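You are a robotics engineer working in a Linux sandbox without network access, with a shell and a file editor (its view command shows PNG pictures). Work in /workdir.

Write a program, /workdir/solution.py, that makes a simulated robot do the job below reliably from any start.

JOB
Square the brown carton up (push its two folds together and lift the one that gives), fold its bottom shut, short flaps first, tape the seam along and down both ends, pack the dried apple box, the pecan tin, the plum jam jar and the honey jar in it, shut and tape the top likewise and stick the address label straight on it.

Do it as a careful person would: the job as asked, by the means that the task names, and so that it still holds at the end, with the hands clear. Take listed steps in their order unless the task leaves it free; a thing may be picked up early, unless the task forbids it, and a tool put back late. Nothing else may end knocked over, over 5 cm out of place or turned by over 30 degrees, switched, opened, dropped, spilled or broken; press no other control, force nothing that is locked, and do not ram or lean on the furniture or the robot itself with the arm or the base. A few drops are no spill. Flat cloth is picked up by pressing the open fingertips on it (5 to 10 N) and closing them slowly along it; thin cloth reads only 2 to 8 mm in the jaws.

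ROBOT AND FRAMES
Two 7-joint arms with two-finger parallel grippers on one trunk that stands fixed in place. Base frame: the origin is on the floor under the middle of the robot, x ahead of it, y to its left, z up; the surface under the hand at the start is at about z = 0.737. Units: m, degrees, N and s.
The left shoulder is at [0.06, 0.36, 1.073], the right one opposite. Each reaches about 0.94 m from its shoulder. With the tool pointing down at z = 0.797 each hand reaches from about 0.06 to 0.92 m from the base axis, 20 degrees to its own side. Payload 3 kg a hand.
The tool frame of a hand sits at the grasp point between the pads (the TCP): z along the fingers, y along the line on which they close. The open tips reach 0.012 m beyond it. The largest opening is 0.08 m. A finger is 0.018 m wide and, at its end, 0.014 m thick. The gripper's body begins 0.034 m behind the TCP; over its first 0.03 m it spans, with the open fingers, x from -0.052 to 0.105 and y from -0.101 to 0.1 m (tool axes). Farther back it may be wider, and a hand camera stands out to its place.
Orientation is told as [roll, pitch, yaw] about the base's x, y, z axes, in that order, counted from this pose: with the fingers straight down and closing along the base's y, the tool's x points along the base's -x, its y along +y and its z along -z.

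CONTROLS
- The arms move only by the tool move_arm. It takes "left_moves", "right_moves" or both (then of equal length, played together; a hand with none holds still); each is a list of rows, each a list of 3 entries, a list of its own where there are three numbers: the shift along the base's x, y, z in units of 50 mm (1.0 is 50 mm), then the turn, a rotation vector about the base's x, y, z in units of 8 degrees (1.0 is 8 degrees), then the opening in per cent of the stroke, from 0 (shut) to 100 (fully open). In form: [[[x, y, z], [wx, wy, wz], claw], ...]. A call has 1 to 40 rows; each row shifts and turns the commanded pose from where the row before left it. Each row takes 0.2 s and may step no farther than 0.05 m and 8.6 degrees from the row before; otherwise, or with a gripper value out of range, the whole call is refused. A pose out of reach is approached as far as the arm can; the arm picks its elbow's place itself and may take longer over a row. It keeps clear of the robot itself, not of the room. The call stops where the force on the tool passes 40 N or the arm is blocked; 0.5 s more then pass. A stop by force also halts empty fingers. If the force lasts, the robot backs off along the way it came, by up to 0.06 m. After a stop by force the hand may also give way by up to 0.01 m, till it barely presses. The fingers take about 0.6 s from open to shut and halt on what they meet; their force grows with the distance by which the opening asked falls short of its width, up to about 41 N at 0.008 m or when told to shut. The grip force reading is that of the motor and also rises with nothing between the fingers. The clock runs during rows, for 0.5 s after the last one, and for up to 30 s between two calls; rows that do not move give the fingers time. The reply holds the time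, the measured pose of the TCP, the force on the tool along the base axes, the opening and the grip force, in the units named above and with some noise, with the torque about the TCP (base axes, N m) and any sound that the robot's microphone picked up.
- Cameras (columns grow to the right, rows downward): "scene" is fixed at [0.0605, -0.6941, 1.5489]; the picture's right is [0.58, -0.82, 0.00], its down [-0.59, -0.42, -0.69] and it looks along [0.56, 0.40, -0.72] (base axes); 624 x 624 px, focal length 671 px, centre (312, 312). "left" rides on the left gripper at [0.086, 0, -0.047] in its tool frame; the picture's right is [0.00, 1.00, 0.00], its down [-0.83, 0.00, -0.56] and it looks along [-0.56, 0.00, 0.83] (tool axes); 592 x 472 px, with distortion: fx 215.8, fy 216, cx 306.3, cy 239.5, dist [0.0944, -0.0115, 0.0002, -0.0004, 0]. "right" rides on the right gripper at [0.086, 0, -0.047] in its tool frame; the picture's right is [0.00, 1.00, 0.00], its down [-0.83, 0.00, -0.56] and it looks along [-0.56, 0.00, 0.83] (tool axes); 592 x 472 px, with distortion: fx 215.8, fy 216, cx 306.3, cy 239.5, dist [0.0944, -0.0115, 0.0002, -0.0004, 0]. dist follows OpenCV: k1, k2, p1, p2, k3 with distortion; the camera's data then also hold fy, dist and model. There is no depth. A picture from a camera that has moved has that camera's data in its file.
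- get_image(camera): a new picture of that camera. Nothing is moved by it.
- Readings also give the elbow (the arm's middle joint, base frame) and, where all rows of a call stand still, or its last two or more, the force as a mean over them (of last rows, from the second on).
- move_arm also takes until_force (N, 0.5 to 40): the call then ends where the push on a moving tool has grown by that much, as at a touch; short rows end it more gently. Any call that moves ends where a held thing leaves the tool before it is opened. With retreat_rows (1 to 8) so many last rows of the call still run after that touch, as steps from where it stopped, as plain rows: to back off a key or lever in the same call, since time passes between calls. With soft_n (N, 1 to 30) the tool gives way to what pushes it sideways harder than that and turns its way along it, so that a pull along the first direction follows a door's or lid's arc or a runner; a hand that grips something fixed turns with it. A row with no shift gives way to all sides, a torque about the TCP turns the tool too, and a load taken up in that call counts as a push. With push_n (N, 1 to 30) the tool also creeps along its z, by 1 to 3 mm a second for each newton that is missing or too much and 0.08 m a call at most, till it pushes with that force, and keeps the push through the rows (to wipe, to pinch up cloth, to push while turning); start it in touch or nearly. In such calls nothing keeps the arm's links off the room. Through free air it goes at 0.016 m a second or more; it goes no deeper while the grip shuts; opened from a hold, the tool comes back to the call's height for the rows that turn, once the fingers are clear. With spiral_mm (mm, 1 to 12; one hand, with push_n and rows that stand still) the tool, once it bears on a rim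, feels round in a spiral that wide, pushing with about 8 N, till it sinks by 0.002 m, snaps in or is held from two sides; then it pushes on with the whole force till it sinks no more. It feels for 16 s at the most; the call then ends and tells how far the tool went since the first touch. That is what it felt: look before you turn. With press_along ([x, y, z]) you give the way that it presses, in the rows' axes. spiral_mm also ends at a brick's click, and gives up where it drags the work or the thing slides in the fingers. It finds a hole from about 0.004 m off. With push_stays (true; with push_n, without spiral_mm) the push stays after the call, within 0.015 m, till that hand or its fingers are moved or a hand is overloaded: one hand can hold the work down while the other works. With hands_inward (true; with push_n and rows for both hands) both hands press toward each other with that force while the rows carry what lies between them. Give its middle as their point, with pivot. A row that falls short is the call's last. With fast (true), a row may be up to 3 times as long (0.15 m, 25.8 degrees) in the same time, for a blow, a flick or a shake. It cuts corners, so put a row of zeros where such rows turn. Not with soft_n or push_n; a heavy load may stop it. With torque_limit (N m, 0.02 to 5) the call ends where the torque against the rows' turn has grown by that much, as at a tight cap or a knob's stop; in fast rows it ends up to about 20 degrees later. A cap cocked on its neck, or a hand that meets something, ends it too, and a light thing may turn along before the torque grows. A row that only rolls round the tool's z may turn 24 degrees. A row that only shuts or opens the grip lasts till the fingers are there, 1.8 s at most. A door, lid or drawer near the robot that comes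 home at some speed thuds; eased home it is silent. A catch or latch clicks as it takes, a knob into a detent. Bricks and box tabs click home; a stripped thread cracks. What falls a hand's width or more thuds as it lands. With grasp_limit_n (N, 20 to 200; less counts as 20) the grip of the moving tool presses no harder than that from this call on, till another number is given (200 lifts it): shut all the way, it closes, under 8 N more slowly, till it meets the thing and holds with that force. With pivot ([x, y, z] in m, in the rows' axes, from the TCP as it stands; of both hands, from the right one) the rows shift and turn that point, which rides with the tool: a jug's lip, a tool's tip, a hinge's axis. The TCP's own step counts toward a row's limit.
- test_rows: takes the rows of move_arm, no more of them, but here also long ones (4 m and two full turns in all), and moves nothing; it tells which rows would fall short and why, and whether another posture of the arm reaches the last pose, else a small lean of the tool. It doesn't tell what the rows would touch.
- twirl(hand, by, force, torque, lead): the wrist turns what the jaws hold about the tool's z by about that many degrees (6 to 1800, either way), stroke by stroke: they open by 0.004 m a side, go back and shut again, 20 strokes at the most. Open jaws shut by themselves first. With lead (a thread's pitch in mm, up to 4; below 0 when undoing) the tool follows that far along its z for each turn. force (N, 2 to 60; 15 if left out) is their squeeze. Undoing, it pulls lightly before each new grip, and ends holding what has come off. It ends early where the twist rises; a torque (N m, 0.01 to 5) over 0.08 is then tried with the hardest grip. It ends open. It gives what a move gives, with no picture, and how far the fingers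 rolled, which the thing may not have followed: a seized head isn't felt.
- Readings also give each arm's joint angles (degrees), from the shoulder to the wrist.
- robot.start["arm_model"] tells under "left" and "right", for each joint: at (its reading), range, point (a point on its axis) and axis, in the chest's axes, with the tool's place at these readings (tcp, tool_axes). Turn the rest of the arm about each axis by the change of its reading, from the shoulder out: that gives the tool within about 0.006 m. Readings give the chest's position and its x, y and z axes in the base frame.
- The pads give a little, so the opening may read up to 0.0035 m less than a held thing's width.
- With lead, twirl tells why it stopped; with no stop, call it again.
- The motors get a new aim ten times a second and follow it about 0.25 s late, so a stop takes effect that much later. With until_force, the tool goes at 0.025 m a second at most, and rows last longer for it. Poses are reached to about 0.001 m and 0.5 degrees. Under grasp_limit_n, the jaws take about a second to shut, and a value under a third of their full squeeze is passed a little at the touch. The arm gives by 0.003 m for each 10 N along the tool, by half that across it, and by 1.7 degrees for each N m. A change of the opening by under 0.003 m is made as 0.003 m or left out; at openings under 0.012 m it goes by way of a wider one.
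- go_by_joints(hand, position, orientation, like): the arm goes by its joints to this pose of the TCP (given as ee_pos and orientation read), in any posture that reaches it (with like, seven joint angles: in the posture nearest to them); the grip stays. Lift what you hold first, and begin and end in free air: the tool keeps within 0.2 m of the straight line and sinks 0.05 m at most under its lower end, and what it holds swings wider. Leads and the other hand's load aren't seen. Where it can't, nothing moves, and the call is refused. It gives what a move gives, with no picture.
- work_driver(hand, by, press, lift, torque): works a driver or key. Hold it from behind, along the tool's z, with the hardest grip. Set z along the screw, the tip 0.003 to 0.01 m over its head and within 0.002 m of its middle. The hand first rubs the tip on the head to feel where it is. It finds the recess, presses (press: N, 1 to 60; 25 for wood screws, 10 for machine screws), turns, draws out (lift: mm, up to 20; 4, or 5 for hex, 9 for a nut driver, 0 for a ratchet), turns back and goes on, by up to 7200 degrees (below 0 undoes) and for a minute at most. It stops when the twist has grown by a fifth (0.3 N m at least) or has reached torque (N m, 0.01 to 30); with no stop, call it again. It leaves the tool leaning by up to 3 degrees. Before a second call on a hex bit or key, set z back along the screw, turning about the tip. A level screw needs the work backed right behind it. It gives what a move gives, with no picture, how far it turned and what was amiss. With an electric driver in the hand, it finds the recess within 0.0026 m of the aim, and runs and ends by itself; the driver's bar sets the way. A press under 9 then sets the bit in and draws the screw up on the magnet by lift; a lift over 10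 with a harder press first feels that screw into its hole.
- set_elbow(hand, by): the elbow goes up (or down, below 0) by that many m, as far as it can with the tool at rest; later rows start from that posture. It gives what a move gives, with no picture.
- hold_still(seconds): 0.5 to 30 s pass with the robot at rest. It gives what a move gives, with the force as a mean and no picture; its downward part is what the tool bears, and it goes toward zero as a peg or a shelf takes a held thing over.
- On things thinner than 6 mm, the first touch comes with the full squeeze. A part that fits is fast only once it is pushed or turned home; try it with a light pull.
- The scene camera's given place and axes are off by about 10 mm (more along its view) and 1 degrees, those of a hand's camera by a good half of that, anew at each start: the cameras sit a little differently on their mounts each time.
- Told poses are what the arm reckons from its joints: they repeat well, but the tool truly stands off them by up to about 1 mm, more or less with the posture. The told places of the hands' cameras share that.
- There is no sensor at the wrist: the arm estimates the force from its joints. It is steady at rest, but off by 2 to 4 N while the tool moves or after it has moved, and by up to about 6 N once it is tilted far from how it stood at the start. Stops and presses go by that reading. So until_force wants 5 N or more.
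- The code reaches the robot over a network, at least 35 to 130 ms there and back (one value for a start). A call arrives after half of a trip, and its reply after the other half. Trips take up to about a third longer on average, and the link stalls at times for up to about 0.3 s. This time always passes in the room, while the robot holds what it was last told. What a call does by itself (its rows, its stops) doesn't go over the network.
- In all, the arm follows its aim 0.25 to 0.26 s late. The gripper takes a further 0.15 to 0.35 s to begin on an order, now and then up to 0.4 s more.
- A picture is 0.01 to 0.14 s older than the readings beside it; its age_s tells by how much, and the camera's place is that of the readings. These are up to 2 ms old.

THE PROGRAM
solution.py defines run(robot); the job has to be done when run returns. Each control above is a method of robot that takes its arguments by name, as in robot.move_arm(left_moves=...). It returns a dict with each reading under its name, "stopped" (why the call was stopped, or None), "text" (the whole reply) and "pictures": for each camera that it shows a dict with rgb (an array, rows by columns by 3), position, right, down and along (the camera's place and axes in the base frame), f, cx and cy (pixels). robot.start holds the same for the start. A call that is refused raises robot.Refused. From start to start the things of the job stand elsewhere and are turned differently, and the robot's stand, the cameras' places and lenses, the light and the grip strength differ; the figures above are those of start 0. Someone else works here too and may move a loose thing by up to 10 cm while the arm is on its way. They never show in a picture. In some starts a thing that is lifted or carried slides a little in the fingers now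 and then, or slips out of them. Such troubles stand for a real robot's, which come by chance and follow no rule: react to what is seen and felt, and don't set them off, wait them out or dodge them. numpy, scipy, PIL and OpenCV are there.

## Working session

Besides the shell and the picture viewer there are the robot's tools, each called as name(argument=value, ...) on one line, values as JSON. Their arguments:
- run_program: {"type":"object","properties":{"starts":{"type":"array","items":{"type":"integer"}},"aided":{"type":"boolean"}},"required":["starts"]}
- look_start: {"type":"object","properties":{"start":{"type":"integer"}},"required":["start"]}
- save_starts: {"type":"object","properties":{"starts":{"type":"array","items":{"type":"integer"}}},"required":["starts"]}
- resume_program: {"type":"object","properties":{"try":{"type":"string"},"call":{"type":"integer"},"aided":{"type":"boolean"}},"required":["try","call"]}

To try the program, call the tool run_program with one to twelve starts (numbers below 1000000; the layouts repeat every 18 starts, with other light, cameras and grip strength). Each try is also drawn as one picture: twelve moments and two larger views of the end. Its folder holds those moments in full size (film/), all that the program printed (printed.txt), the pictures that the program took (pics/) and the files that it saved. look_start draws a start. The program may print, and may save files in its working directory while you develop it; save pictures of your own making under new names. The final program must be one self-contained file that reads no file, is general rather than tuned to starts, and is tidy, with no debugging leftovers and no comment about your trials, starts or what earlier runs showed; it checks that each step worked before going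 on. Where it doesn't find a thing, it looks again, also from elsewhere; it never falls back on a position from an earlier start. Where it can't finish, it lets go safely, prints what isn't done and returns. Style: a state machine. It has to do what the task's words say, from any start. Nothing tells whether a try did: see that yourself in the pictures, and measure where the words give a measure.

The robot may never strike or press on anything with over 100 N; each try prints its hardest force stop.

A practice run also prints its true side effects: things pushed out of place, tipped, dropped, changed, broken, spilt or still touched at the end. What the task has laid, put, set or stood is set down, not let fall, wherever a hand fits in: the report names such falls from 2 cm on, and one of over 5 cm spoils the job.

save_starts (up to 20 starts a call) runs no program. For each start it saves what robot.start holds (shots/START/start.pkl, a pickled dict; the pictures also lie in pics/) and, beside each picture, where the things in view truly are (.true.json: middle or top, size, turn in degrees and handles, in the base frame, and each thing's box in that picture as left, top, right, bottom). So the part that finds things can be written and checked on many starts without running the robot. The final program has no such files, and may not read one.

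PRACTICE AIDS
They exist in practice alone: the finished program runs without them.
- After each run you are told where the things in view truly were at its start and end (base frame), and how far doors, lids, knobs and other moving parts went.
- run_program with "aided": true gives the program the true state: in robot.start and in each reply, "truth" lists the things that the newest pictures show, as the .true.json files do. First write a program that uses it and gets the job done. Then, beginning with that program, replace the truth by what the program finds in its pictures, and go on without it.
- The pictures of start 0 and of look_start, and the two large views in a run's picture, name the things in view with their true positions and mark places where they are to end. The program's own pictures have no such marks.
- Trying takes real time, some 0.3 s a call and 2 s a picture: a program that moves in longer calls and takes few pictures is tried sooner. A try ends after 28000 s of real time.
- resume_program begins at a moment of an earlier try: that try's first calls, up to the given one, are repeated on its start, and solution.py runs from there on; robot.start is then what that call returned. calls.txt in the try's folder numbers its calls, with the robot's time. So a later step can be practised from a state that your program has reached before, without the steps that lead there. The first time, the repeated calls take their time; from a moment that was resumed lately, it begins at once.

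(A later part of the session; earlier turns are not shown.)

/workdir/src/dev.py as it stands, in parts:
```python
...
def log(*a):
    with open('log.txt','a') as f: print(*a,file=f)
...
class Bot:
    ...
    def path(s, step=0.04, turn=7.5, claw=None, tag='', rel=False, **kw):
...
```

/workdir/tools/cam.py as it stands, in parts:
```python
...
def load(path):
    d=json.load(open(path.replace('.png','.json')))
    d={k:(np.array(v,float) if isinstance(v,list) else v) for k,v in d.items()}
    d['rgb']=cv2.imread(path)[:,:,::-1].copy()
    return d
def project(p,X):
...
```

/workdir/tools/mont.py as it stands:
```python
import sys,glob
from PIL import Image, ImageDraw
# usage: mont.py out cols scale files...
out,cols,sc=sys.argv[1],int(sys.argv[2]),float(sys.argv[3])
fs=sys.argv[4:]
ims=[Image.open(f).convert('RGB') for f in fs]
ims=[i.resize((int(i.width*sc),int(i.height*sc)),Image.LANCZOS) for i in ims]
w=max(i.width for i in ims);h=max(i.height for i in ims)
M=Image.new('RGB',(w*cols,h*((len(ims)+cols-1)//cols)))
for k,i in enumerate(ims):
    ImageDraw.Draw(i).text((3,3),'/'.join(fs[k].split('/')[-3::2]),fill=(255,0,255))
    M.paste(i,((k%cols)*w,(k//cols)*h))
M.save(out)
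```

run_program(starts=[12,13,14,15,16,17], aided=true)

```text
start 12: the program ran to its end; ended at 39 s after 32 calls; force stops 0; side effects: none; picture: runs/045_start12/film.png
truly, at the start (base frame, m): brown carton middle [0.66, -0.108, 0.738], turned -106.0 degrees; dried apple box middle [0.57, 0.244, 0.753], turned -69.0 degrees; brown carton inside top [0.617, -0.095, 0.825], turned -106.0 degrees; pecan tin middle [0.696, 0.29, 0.751], turned 52.0 degrees; plum jam jar middle [0.684, 0.108, 0.765], turned -157.0 degrees; honey jar middle [0.526, 0.099, 0.765], turned -76.0 degrees; address label middle [0.852, 0.122, 0.811], turned -62.0 degrees; brown carton back bottom flap middle [0.523, -0.245, 0.748], turned to 0.0 degrees (shut 90.0, open 0.0); brown carton back wall middle [0.613, -0.271, 0.748], turned to 178.0 degrees (shut 90.0, open 0.0); brown carton right bottom flap middle [0.517, -0.28, 0.741], turned to -0.0 degrees (shut 90.0, open 0.0); brown carton right wall middle [0.603, -0.305, 0.741], turned to 2.0 degrees (shut 90.0, open 0.0); brown carton back top flap middle [0.703, -0.297, 0.748], turned to 0.0 degrees (shut 90.0, open 0.0); brown carton right top flap middle [0.69, -0.329, 0.741], turned to -0.0 degrees (shut 90.0, open 0.0); brown carton front bottom flap middle [0.569, -0.082, 0.738], turned to 0.0 degrees (shut 90.0, open 0.0); brown carton left bottom flap middle [0.583, -0.049, 0.745], turned to 0.0 degrees (shut 90.0, open 0.0); brown carton left wall middle [0.669, -0.074, 0.745], turned to 2.0 degrees (shut 90.0, open 0.0)
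truly, at the end (base frame, m): brown carton middle [0.66, -0.108, 0.738], turned -106.0 degrees; dried apple box middle [0.57, 0.244, 0.753], turned -69.0 degrees; brown carton inside top [0.617, -0.095, 0.825], turned -106.0 degrees; pecan tin middle [0.696, 0.29, 0.751], turned 52.0 degrees; plum jam jar middle [0.684, 0.108, 0.765], turned -157.0 degrees; honey jar middle [0.526, 0.099, 0.765], turned -76.0 degrees; address label middle [0.852, 0.122, 0.811], turned -62.0 degrees; label feeder middle [0.875, 0.134, 0.774], turned -62.0 degrees; brown carton left top flap middle [0.756, -0.099, 0.745], turned to 0.0 degrees (shut 90.0, open 0.0); brown carton left wall middle [0.669, -0.074, 0.745], turned to 2.0 degrees (shut 90.0, open 0.0); brown carton left bottom flap middle [0.583, -0.049, 0.745], turned to 0.0 degrees (shut 90.0, open 0.0); brown carton front top flap middle [0.75, -0.133, 0.738], turned to 0.0 degrees (shut 90.0, open 0.0); brown carton front bottom flap middle [0.569, -0.082, 0.738], turned to 0.0 degrees (shut 90.0, open 0.0); leaflet middle [1.011, -0.192, 0.869], turned -88.0 degrees
truly, parts that move: brown carton back bottom flap turns from 90 (shut) to 0 (open) degrees: 0 at the start, 0 to 0 on the way, 0 at the end; brown carton back wall turns from 90 (shut) to 0 (open) degrees: 178 at the start, 178 to 178 on the way, 178 at the end; brown carton right bottom flap turns from 90 (shut) to 0 (open) degrees: -0 at the start, -0 to -0 on the way, -0 at the end; brown carton right wall turns from 90 (shut) to 0 (open) degrees: 2 at the start, 2 to 2 on the way, 2 at the end; brown carton back top flap turns from 90 (shut) to 0 (open) degrees: 0 at the start, 0 to 0 on the way, 0 at the end; brown carton right top flap turns from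 90 (shut) to 0 (open) degrees: -0 at the start, -0 to -0 on the way, -0 at the end; brown carton front bottom flap turns from 90 (shut) to 0 (open) degrees: 0 at the start, 0 to 0 on the way, 0 at the end; brown carton left bottom flap turns from 90 (shut) to 0 (open) degrees: 0 at the start, 0 to 0 on the way, 0 at the end

start 13: the program ran to its end; ended at 39 s after 32 calls; force stops 0; side effects: none; picture: runs/045_start13/film.png
truly, at the start (base frame, m): brown carton middle [0.572, -0.183, 0.737], turned -86.0 degrees; dried apple box middle [0.519, 0.202, 0.752], turned 134.0 degrees; brown carton inside top [0.528, -0.186, 0.823], turned -86.0 degrees; pecan tin middle [0.635, 0.152, 0.75], turned 81.0 degrees; plum jam jar middle [0.611, 0.031, 0.763], turned 94.0 degrees; honey jar middle [0.524, 0.056, 0.763], turned -103.0 degrees; address label middle [0.77, 0.13, 0.81], turned -104.0 degrees; brown carton back bottom flap middle [0.491, -0.359, 0.746], turned to 0.0 degrees (shut 90.0, open 0.0); brown carton back wall middle [0.584, -0.352, 0.746], turned to 178.0 degrees (shut 90.0, open 0.0); brown carton right bottom flap middle [0.497, -0.394, 0.74], turned to -0.0 degrees (shut 90.0, open 0.0); brown carton right wall middle [0.587, -0.387, 0.74], turned to 2.0 degrees (shut 90.0, open 0.0); brown carton front bottom flap middle [0.479, -0.189, 0.737], turned to 0.0 degrees (shut 90.0, open 0.0); brown carton back top flap middle [0.678, -0.345, 0.746], turned to 0.0 degrees (shut 90.0, open 0.0); brown carton left bottom flap middle [0.48, -0.154, 0.743], turned to 0.0 degrees (shut 90.0, open 0.0); brown carton left wall middle [0.57, -0.148, 0.743], turned to 2.0 degrees (shut 90.0, open 0.0); brown carton right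 top flap middle [0.677, -0.381, 0.74], turned to -0.0 degrees (shut 90.0, open 0.0)
truly, at the end (base frame, m): brown carton middle [0.572, -0.183, 0.737], turned -86.0 degrees; dried apple box middle [0.519, 0.202, 0.752], turned 134.0 degrees; brown carton inside top [0.528, -0.186, 0.823], turned -86.0 degrees; pecan tin middle [0.635, 0.152, 0.75], turned 81.0 degrees; plum jam jar middle [0.611, 0.031, 0.763], turned 94.0 degrees; honey jar middle [0.524, 0.056, 0.763], turned -103.0 degrees; address label middle [0.77, 0.13, 0.81], turned -104.0 degrees; label feeder middle [0.795, 0.123, 0.772], turned -104.0 degrees; brown carton left top flap middle [0.66, -0.141, 0.743], turned to 0.0 degrees (shut 90.0, open 0.0); brown carton front top flap middle [0.666, -0.176, 0.737], turned to 0.0 degrees (shut 90.0, open 0.0); brown carton left wall middle [0.57, -0.148, 0.743], turned to 2.0 degrees (shut 90.0, open 0.0); red tape gun middle [0.663, -0.607, 0.764], turned -4.0 degrees
truly, parts that move: brown carton back bottom flap turns from 90 (shut) to 0 (open) degrees: 0 at the start, 0 to 0 on the way, 0 at the end; brown carton back wall turns from 90 (shut) to 0 (open) degrees: 178 at the start, 178 to 178 on the way, 178 at the end; brown carton right bottom flap turns from 90 (shut) to 0 (open) degrees: -0 at the start, -0 to -0 on the way, -0 at the end; brown carton right wall turns from 90 (shut) to 0 (open) degrees: 2 at the start, 2 to 2 on the way, 2 at the end; brown carton front bottom flap turns from 90 (shut) to 0 (open) degrees: 0 at the start, 0 to 0 on the way, 0 at the end; brown carton back top flap turns from 90 (shut) to 0 (open) degrees: 0 at the start, 0 to 0 on the way, 0 at the end; brown carton left bottom flap turns from 90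 (shut) to 0 (open) degrees: 0 at the start, 0 to 0 on the way, 0 at the end; brown carton left wall turns from 90 (shut) to 0 (open) degrees: 2 at the start, 2 to 2 on the way, 2 at the end

start 14: the program ran to its end; ended at 39 s after 32 calls; force stops 0; side effects: none; picture: runs/045_start14/film.png
truly, at the start (base frame, m): brown carton middle [0.48, -0.347, 0.75], turned -83.0 degrees; dried apple box middle [0.462, 0.089, 0.765], turned -113.0 degrees; brown carton inside top [0.436, -0.353, 0.836], turned -83.0 degrees; pecan tin middle [0.577, -0.002, 0.763], turned 118.0 degrees; plum jam jar middle [0.489, -0.14, 0.776], turned -73.0 degrees; honey jar middle [0.435, -0.057, 0.776], turned -179.0 degrees; address label middle [0.701, -0.041, 0.823], turned -99.0 degrees; brown carton back bottom flap middle [0.407, -0.527, 0.76], turned to 0.0 degrees (shut 90.0, open 0.0); brown carton back wall middle [0.5, -0.516, 0.76], turned to 178.0 degrees (shut 90.0, open 0.0); brown carton front bottom flap middle [0.387, -0.358, 0.75], turned to 0.0 degrees (shut 90.0, open 0.0); label feeder middle [0.727, -0.045, 0.785], turned -99.0 degrees; brown carton back top flap middle [0.594, -0.504, 0.76], turned to 0.0 degrees (shut 90.0, open 0.0); brown carton left bottom flap middle [0.386, -0.323, 0.757], turned to 0.0 degrees (shut 90.0, open 0.0); brown carton left wall middle [0.476, -0.312, 0.757], turned to 2.0 degrees (shut 90.0, open 0.0); brown carton front top flap middle [0.573, -0.336, 0.75], turned to 0.0 degrees (shut 90.0, open 0.0); brown carton left top flap middle [0.565, -0.301, 0.757], turned to 0.0 degrees (shut 90.0, open 0.0)
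truly, at the end (base frame, m): brown carton middle [0.48, -0.347, 0.75], turned -83.0 degrees; dried apple box middle [0.462, 0.089, 0.765], turned -113.0 degrees; brown carton inside top [0.436, -0.353, 0.836], turned -83.0 degrees; pecan tin middle [0.577, -0.002, 0.763], turned 118.0 degrees; plum jam jar middle [0.489, -0.14, 0.776], turned -73.0 degrees; honey jar middle [0.435, -0.057, 0.776], turned -179.0 degrees; address label middle [0.701, -0.041, 0.823], turned -99.0 degrees; label feeder middle [0.727, -0.045, 0.785], turned -99.0 degrees; brown carton back bottom flap middle [0.407, -0.527, 0.76], turned to 0.0 degrees (shut 90.0, open 0.0); brown carton left top flap middle [0.565, -0.301, 0.757], turned to 0.0 degrees (shut 90.0, open 0.0); brown carton back wall middle [0.5, -0.516, 0.76], turned to 178.0 degrees (shut 90.0, open 0.0); red tape gun middle [0.586, -0.704, 0.777], turned -1.0 degrees; brown carton front top flap middle [0.573, -0.336, 0.75], turned to 0.0 degrees (shut 90.0, open 0.0); leaflet middle [0.813, -0.403, 0.881], turned -102.0 degrees; brown carton left wall middle [0.476, -0.312, 0.757], turned to 2.0 degrees (shut 90.0, open 0.0); brown carton back top flap middle [0.594, -0.504, 0.76], turned to 0.0 degrees (shut 90.0, open 0.0)
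truly, parts that move: brown carton back bottom flap turns from 90 (shut) to 0 (open) degrees: 0 at the start, 0 to 0 on the way, 0 at the end; brown carton back wall turns from 90 (shut) to 0 (open) degrees: 178 at the start, 178 to 178 on the way, 178 at the end; brown carton front bottom flap turns from 90 (shut) to 0 (open) degrees: 0 at the start, 0 to 0 on the way, 0 at the end; brown carton back top flap turns from 90 (shut) to 0 (open) degrees: 0 at the start, 0 to 0 on the way, 0 at the end; brown carton left bottom flap turns from 90 (shut) to 0 (open) degrees: 0 at the start, 0 to 0 on the way, 0 at the end; brown carton left wall turns from 90 (shut) to 0 (open) degrees: 2 at the start, 2 to 2 on the way, 2 at the end; brown carton front top flap turns from 90 (shut) to 0 (open) degrees: 0 at the start, 0 to 0 on the way, 0 at the end; brown carton left top flap turns from 90 (shut) to 0 (open) degrees: 0 at the start, 0 to 0 on the way, 0 at the end

start 15: the program ran to its end; ended at 34 s after 28 calls; force stops 0; side effects: none; picture: runs/045_start15/film.png
truly, at the start (base frame, m): brown carton middle [0.733, -0.28, 0.743], turned -114.0 degrees; dried apple box middle [0.571, 0.111, 0.758], turned -20.0 degrees; brown carton inside top [0.692, -0.261, 0.829], turned -114.0 degrees; pecan tin middle [0.714, 0.053, 0.756], turned -134.0 degrees; plum jam jar middle [0.881, -0.159, 0.769], turned -37.0 degrees; honey jar middle [0.576, -0.004, 0.769], turned -103.0 degrees; address label middle [0.837, 0.005, 0.816], turned -79.0 degrees; brown carton back bottom flap middle [0.577, -0.396, 0.752], turned to 0.0 degrees (shut 90.0, open 0.0); brown carton right bottom flap middle [0.566, -0.429, 0.746], turned to -0.0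 degrees (shut 90.0, open 0.0); brown carton back wall middle [0.662, -0.434, 0.752], turned to 178.0 degrees (shut 90.0, open 0.0); brown carton right wall middle [0.648, -0.467, 0.746], turned to 2.0 degrees (shut 90.0, open 0.0); brown carton front bottom flap middle [0.647, -0.241, 0.743], turned to 0.0 degrees (shut 90.0, open 0.0); brown carton left bottom flap middle [0.665, -0.21, 0.75], turned to 0.0 degrees (shut 90.0, open 0.0); brown carton back top flap middle [0.748, -0.473, 0.752], turned to 0.0 degrees (shut 90.0, open 0.0); label feeder middle [0.862, 0.01, 0.778], turned -79.0 degrees; brown carton left wall middle [0.747, -0.248, 0.75], turned to 2.0 degrees (shut 90.0, open 0.0)
truly, at the end (base frame, m): brown carton middle [0.733, -0.28, 0.743], turned -114.0 degrees; dried apple box middle [0.571, 0.111, 0.758], turned -20.0 degrees; brown carton inside top [0.692, -0.261, 0.829], turned -114.0 degrees; pecan tin middle [0.714, 0.053, 0.756], turned -134.0 degrees; plum jam jar middle [0.881, -0.159, 0.769], turned -37.0 degrees; honey jar middle [0.576, -0.004, 0.769], turned -103.0 degrees; address label middle [0.837, 0.005, 0.816], turned -79.0 degrees; label feeder middle [0.862, 0.01, 0.778], turned -79.0 degrees; brown carton left bottom flap middle [0.665, -0.21, 0.75], turned to 0.0 degrees (shut 90.0, open 0.0); brown carton left wall middle [0.747, -0.248, 0.75], turned to 2.0 degrees (shut 90.0, open 0.0); brown carton front bottom flap middle [0.647, -0.241, 0.743], turned to 0.0 degrees (shut 90.0, open 0.0); brown carton left top flap middle [0.829, -0.285, 0.75], turned to 0.0 degrees (shut 90.0, open 0.0); brown carton front top flap middle [0.818, -0.318, 0.743], turned to 0.0 degrees (shut 90.0, open 0.0)
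truly, parts that move: brown carton back bottom flap turns from 90 (shut) to 0 (open) degrees: 0 at the start, 0 to 0 on the way, 0 at the end; brown carton right bottom flap turns from 90 (shut) to 0 (open) degrees: -0 at the start, -0 to -0 on the way, -0 at the end; brown carton back wall turns from 90 (shut) to 0 (open) degrees: 178 at the start, 178 to 178 on the way, 178 at the end; brown carton right wall turns from 90 (shut) to 0 (open) degrees: 2 at the start, 2 to 2 on the way, 2 at the end; brown carton front bottom flap turns from 90 (shut) to 0 (open) degrees: 0 at the start, 0 to 0 on the way, 0 at the end; brown carton left bottom flap turns from 90 (shut) to 0 (open) degrees: 0 at the start, 0 to 0 on the way, 0 at the end; brown carton back top flap turns from 90 (shut) to 0 (open) degrees: 0 at the start, 0 to 0 on the way, 0 at the end; brown carton left wall turns from 90 (shut) to 0 (open) degrees: 2 at the start, 2 to 2 on the way, 2 at the end

start 16: the program ran to its end; ended at 38 s after 32 calls; force stops 0; side effects: none; picture: runs/045_start16/film.png
truly, at the start (base frame, m): brown carton middle [0.607, -0.217, 0.733], turned -70.0 degrees; dried apple box middle [0.575, 0.148, 0.748], turned 30.0 degrees; brown carton inside top [0.565, -0.233, 0.82], turned -70.0 degrees; pecan tin middle [0.703, 0.102, 0.746], turned 88.0 degrees; plum jam jar middle [0.614, 0.01, 0.76], turned -107.0 degrees; honey jar middle [0.524, 0.019, 0.76], turned 70.0 degrees; address label middle [0.843, 0.006, 0.806], turned -93.0 degrees; brown carton back bottom flap middle [0.577, -0.409, 0.743], turned to 0.0 degrees (shut 90.0, open 0.0); brown carton front bottom flap middle [0.518, -0.25, 0.733], turned to 0.0 degrees (shut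 90.0, open 0.0); brown carton right bottom flap middle [0.593, -0.441, 0.736], turned to -0.0 degrees (shut 90.0, open 0.0); brown carton left bottom flap middle [0.51, -0.215, 0.74], turned to 0.0 degrees (shut 90.0, open 0.0); brown carton back wall middle [0.665, -0.377, 0.743], turned to 178.0 degrees (shut 90.0, open 0.0); brown carton right wall middle [0.677, -0.41, 0.736], turned to 2.0 degrees (shut 90.0, open 0.0); brown carton left wall middle [0.594, -0.184, 0.74], turned to 2.0 degrees (shut 90.0, open 0.0); brown carton back top flap middle [0.753, -0.344, 0.743], turned to 0.0 degrees (shut 90.0, open 0.0); brown carton front top flap middle [0.695, -0.185, 0.733], turned to 0.0 degrees (shut 90.0, open 0.0)
truly, at the end (base frame, m): brown carton middle [0.607, -0.217, 0.733], turned -70.0 degrees; dried apple box middle [0.575, 0.148, 0.748], turned 30.0 degrees; brown carton inside top [0.565, -0.233, 0.82], turned -70.0 degrees; pecan tin middle [0.703, 0.102, 0.746], turned 88.0 degrees; plum jam jar middle [0.614, 0.01, 0.76], turned -107.0 degrees; honey jar middle [0.524, 0.019, 0.76], turned 70.0 degrees; address label middle [0.843, 0.006, 0.806], turned -93.0 degrees; label feeder middle [0.869, 0.005, 0.769], turned -93.0 degrees; brown carton left top flap middle [0.679, -0.153, 0.74], turned to 0.0 degrees (shut 90.0, open 0.0); brown carton front top flap middle [0.695, -0.185, 0.733], turned to 0.0 degrees (shut 90.0, open 0.0); brown carton left wall middle [0.594, -0.184, 0.74], turned to 2.0 degrees (shut 90.0, open 0.0); brown carton left bottom flap middle [0.51, -0.215, 0.74], turned to 0.0 degrees (shut 90.0, open 0.0); brown carton front bottom flap middle [0.518, -0.25, 0.733], turned to 0.0 degrees (shut 90.0, open 0.0);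 red tape gun middle [0.613, -0.613, 0.76], turned 17.0 degrees; brown carton back top flap middle [0.753, -0.344, 0.743], turned to 0.0 degrees (shut 90.0, open 0.0)
truly, parts that move: brown carton back bottom flap turns from 90 (shut) to 0 (open) degrees: 0 at the start, 0 to 0 on the way, 0 at the end; brown carton front bottom flap turns from 90 (shut) to 0 (open) degrees: 0 at the start, 0 to 0 on the way, 0 at the end; brown carton right bottom flap turns from 90 (shut) to 0 (open) degrees: -0 at the start, -0 to -0 on the way, -0 at the end; brown carton left bottom flap turns from 90 (shut) to 0 (open) degrees: 0 at the start, 0 to 0 on the way, 0 at the end; brown carton back wall turns from 90 (shut) to 0 (open) degrees: 178 at the start, 178 to 178 on the way, 178 at the end; brown carton right wall turns from 90 (shut) to 0 (open) degrees: 2 at the start, 2 to 2 on the way, 2 at the end; brown carton left wall turns from 90 (shut) to 0 (open) degrees: 2 at the start, 2 to 2 on the way, 2 at the end; brown carton back top flap turns from 90 (shut) to 0 (open) degrees: 0 at the start, 0 to 0 on the way, 0 at the end

start 17: the program ran to its end; ended at 39 s after 32 calls; force stops 0; side effects: none; picture: runs/045_start17/film.png
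truly, at the start (base frame, m): brown carton middle [0.495, -0.173, 0.742], turned -94.0 degrees; dried apple box middle [0.4, 0.125, 0.757], turned -91.0 degrees; brown carton inside top [0.451, -0.17, 0.829], turned -94.0 degrees; pecan tin middle [0.503, 0.151, 0.755], turned -2.0 degrees; plum jam jar middle [0.503, 0.234, 0.769], turned -37.0 degrees; honey jar middle [0.397, 0.006, 0.769], turned 71.0 degrees; address label middle [0.616, 0.051, 0.815], turned -90.0 degrees; label feeder middle [0.642, 0.05, 0.778], turned -90.0 degrees; brown carton left wall middle [0.497, -0.138, 0.749], turned to 2.0 degrees (shut 90.0, open 0.0); brown carton back wall middle [0.484, -0.342, 0.752], turned to 178.0 degrees (shut 90.0, open 0.0); brown carton left top flap middle [0.587, -0.144, 0.749], turned to 0.0 degrees (shut 90.0, open 0.0); brown carton front top flap middle [0.589, -0.179, 0.742], turned to 0.0 degrees (shut 90.0, open 0.0); brown carton left bottom flap middle [0.408, -0.132, 0.749], turned to 0.0 degrees (shut 90.0, open 0.0); brown carton front bottom flap middle [0.401, -0.167, 0.742], turned to 0.0 degrees (shut 90.0, open 0.0); brown carton back top flap middle [0.578, -0.349, 0.752], turned to 0.0 degrees (shut 90.0, open 0.0); brown carton back bottom flap middle [0.39, -0.336, 0.752], turned to 0.0 degrees (shut 90.0, open 0.0)
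truly, at the end (base frame, m): brown carton middle [0.495, -0.173, 0.742], turned -94.0 degrees; dried apple box middle [0.4, 0.125, 0.757], turned -91.0 degrees; brown carton inside top [0.451, -0.17, 0.829], turned -94.0 degrees; pecan tin middle [0.503, 0.151, 0.755], turned -2.0 degrees; plum jam jar middle [0.503, 0.234, 0.769], turned -37.0 degrees; honey jar middle [0.397, 0.006, 0.769], turned 71.0 degrees; address label middle [0.616, 0.051, 0.815], turned -90.0 degrees; label feeder middle [0.642, 0.05, 0.778], turned -90.0 degrees; brown carton left top flap middle [0.587, -0.144, 0.749], turned to 0.0 degrees (shut 90.0, open 0.0); brown carton left wall middle [0.497, -0.138, 0.749], turned to 2.0 degrees (shut 90.0, open 0.0); brown carton front top flap middle [0.589, -0.179, 0.742], turned to 0.0 degrees (shut 90.0, open 0.0); brown carton left bottom flap middle [0.408, -0.132, 0.749], turned to 0.0 degrees (shut 90.0, open 0.0); red tape gun middle [0.548, -0.614, 0.769], turned 22.0 degrees; brown carton front bottom flap middle [0.401, -0.167, 0.742], turned to 0.0 degrees (shut 90.0, open 0.0)
truly, parts that move: brown carton left wall turns from 90 (shut) to 0 (open) degrees: 2 at the start, 2 to 2 on the way, 2 at the end; brown carton back wall turns from 90 (shut) to 0 (open) degrees: 178 at the start, 178 to 178 on the way, 178 at the end; brown carton left top flap turns from 90 (shut) to 0 (open) degrees: 0 at the start, 0 to 0 on the way, 0 at the end; brown carton front top flap turns from 90 (shut) to 0 (open) degrees: 0 at the start, 0 to 0 on the way, 0 at the end; brown carton left bottom flap turns from 90 (shut) to 0 (open) degrees: 0 at the start, 0 to 0 on the way, 0 at the end; brown carton front bottom flap turns from 90 (shut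) to 0 (open) degrees: 0 at the start, 0 to 0 on the way, 0 at the end; brown carton back top flap turns from 90 (shut) to 0 (open) degrees: 0 at the start, 0 to 0 on the way, 0 at the end; brown carton back bottom flap turns from 90 (shut) to 0 (open) degrees: 0 at the start, 0 to 0 on the way, 0 at the end
```

```bash
cd /workdir; ls runs/04[45]*/survey.pkl | wc -l; df -h . | tail -1; du -sh runs
```

```text
18
/dev/vda        252G  2.3G   79G   3% /
781M	runs
```

```bash
cd /workdir; P=runs/044_start7/pics; python3 tools/mont.py view/m.png 4 0.6 $(ls $P/*.png | tail -15 | head -12); grep -h "out of reach" runs/04[45]*/log.txt | sed 's/.*e\([0-9]*\/[0-9]*\) \(left\|right\).*(row [0-9]*: \([^;]*\);.*/\2 \3/' | sort | uniq -c
```

```text
      9 left the arm is stretched
      4 right the arm is stretched
```

View /workdir/view/m.png

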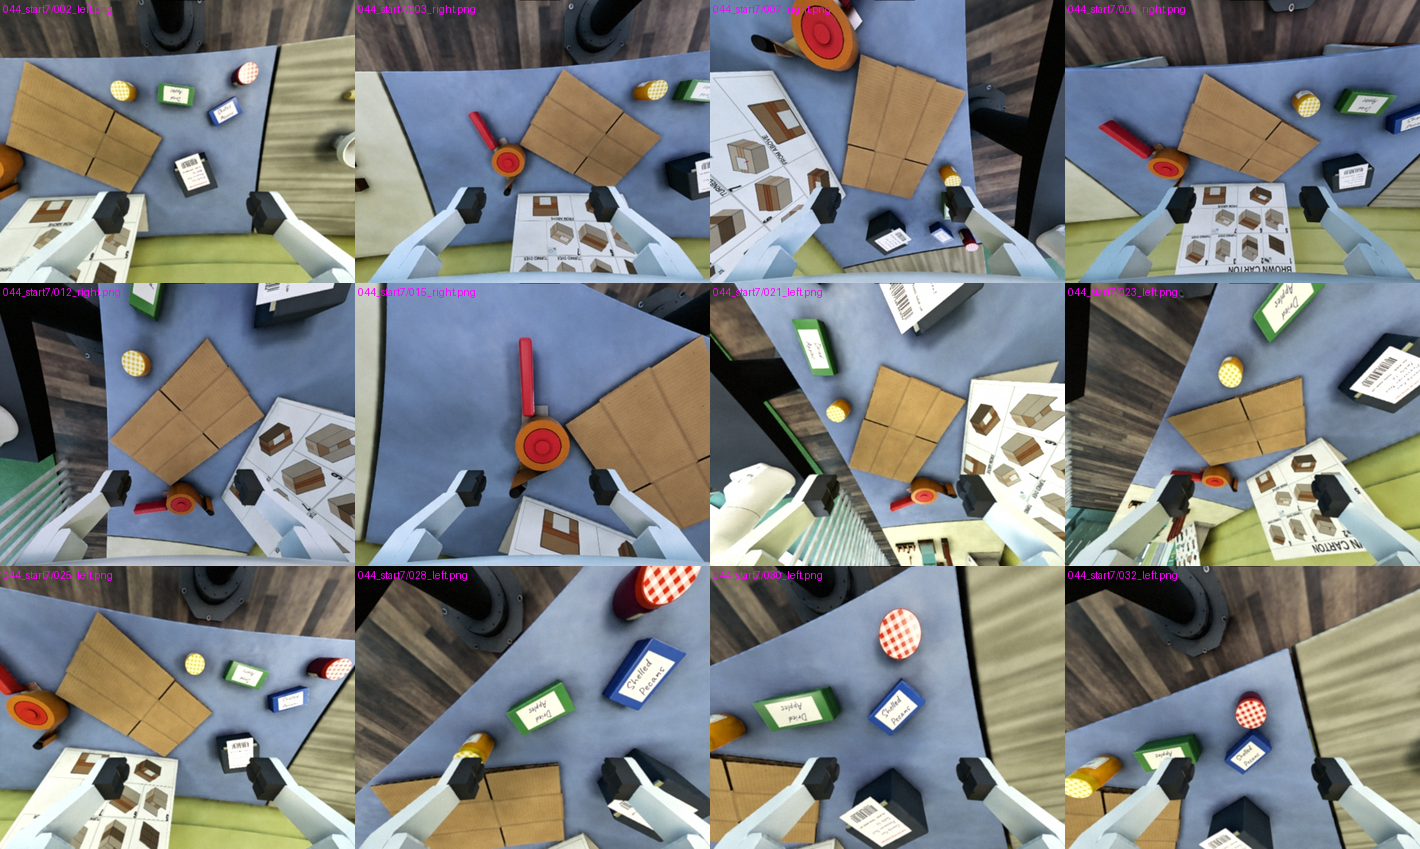

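```bash
cd /workdir; mkdir -p data; for i in $(seq 0 17); do cp runs/04[45]_start$i/survey.pkl data/s$i.pkl; done; cat > /tmp/col.py <<'E'
import sys,pickle,numpy as np,cv2
sys.path.insert(0,'/workdir/tools'); from cam import project
np.set_printoptions(precision=2,suppress=True,linewidth=200)
def P(p): return {k:(np.array(v,float) if k in('position','right','down','along','dist') else v) for k,v in p.items()}
def col(p,X):
    uv=project(p,np.array(X)).round().astype(int); ok=(uv[:,0]>2)&(uv[:,0]<589)&(uv[:,1]>2)&(uv[:,1]<300)
    return np.median(p['rgb'][uv[ok,1],uv[ok,0]],0) if ok.sum()>=1 else np.full(3,np.nan)
tiles=[]
for i in range(18):
    d=pickle.load(open(f'/workdir/data/s{i}.pkl','rb')); T=d['T']
    t=T['brown carton']; y=np.radians(t['yaw']); u=np.array([np.cos(y),np.sin(y),0]); f=np.array([-u[1],u[0],0]); c=np.array(t['centre'])+u*0.085
    out=[]
    for h in ('left','right'):
        A=[];B=[]
        for s in d['shots']:
            if s['hand']==h and s['tag'] in('cal','over'):
                p=P(s['pic']); A.append(col(p,[c+u*a+f*b for a in np.linspace(-.18,.18,9) for b in (-.1,0,.1)])); B.append(col(p,[c+u*a+f*b for a in (-.24,-.225,.225,.24) for b in np.linspace(-.1,.1,7)]))
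        A=np.array(A);B=np.array(B); L=lambda A:np.log(A[:,[0,2]]/A[:,[1]])
        out+= [np.nanmedian(A,0).astype(int),np.nanmedian(L(A),0),np.nanstd(L(A),0).max().round(2),np.nanmedian(B,0).astype(int),np.nanmedian(L(B),0),'|']
    print(i,*out)
    row=[]
    for s in d['shots']:
        if s['tag'] in T:
            p=P(s['pic']); uv=project(p,np.array([T[s['tag']]['centre']]))[0].round().astype(int); r=42 if 'jar' in s['tag'] else 65
            row.append(cv2.resize(cv2.getRectSubPix(p['rgb'],(2*r,2*r),tuple(map(float,uv))),(100,100),interpolation=cv2.INTER_AREA))
    tiles.append(np.hstack(row))
cv2.imwrite('/workdir/view/m.png',np.hstack([np.vstack(tiles[k:k+6]) for k in (0,6,12)])[:,:,::-1])
E
python3 /tmp/col.py
```

```text
0 [158 142  86] [ 0.11 -0.49] 0.02 [117 158 151] [-0.32 -0.05] | [179 141  84] [ 0.25 -0.53] 0.01 [112 141 142] [-0.23  0.  ] |
1 [173 143  88] [ 0.19 -0.49] 0.01 [110 135 143] [-0.24  0.07] | [165 148  78] [ 0.11 -0.65] 0.01 [107 145 150] [-0.3   0.03] |
2 [192 158  90] [ 0.19 -0.56] 0.02 [ 98 134 135] [-0.3   0.01] | [168 143  92] [ 0.16 -0.44] 0.01 [ 92 121 123] [-0.27  0.03] |
3 [153 116  86] [ 0.27 -0.29] 0.01 [106 132 159] [-0.2   0.19] | [167 116  85] [ 0.36 -0.31] 0.01 [115 133 154] [-0.15  0.15] |
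4 [177 154  87] [ 0.14 -0.57] 0.01 [ 99 138 161] [-0.33  0.15] | [169 134  76] [ 0.23 -0.57] 0.02 [ 85 108 131] [-0.24  0.18] |
5 [154 124  77] [ 0.22 -0.47] 0.01 [101 145 164] [-0.35  0.12] | [144 131  82] [ 0.1  -0.47] 0.01 [101 154 157] [-0.42  0.02] |
6 [179 153  96] [ 0.17 -0.46] 0.01 [119 146 153] [-0.22  0.05] | [183 156  88] [ 0.16 -0.57] 0.01 [104 137 145] [-0.28  0.06] |
7 [177 143  83] [ 0.21 -0.53] 0.01 [118 135 159] [-0.13  0.17] | [153 121  83] [ 0.23 -0.37] 0.01 [104 124 162] [-0.18  0.27] |
8 [177 140  89] [ 0.24 -0.46] 0.01 [128 145 148] [-0.18  0.03] | [171 147  83] [ 0.15 -0.56] 0.02 [100 137 146] [-0.31  0.06] |
9 [195 164  95] [ 0.18 -0.55] 0.01 [117 168 148] [-0.34 -0.11] | [173 142  88] [ 0.2  -0.47] 0.01 [ 99 137 142] [-0.33  0.04] |
10 [164 130  91] [ 0.23 -0.35] 0.01 [ 96 123 138] [-0.25  0.11] | [168 142  77] [ 0.16 -0.6 ] 0.02 [ 85 134 127] [-0.46 -0.02] |
11 [162 136  86] [ 0.18 -0.46] 0.01 [ 78 101 112] [-0.26  0.12] | [131 118  67] [ 0.1  -0.57] 0.01 [ 71  99 101] [-0.32  0.03] |
12 [174 149  80] [ 0.17 -0.62] 0.01 [112 131 140] [-0.16  0.07] | [186 163  81] [ 0.13 -0.69] 0.01 [121 146 157] [-0.2   0.07] |
13 [204 152  91] [ 0.29 -0.52] 0.02 [116 141 163] [-0.2   0.14] | [179 146  93] [ 0.2  -0.46] 0.01 [106 136 145] [-0.23  0.07] |
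14 [174 143  87] [ 0.2 -0.5] 0.01 [115 146 170] [-0.24  0.15] | [165 142  86] [ 0.15 -0.5 ] 0.01 [112 146 162] [-0.26  0.09] |
15 [178 148  89] [ 0.18 -0.51] 0.02 [111 151 167] [-0.28  0.1 ] | [175 133  76] [ 0.27 -0.56] 0.01 [116 138 146] [-0.17  0.06] |
16 [174 152  84] [ 0.13 -0.6 ] 0.02 [124 166 160] [-0.3  -0.04] | [190 168 108] [ 0.12 -0.44] 0.01 [118 157 152] [-0.28 -0.03] |
17 [202 152  95] [ 0.28 -0.47] 0.01 [139 148 155] [-0.07  0.06] | [176 140  88] [ 0.22 -0.47] 0.01 [113 128 141] [-0.12  0.09] |
```

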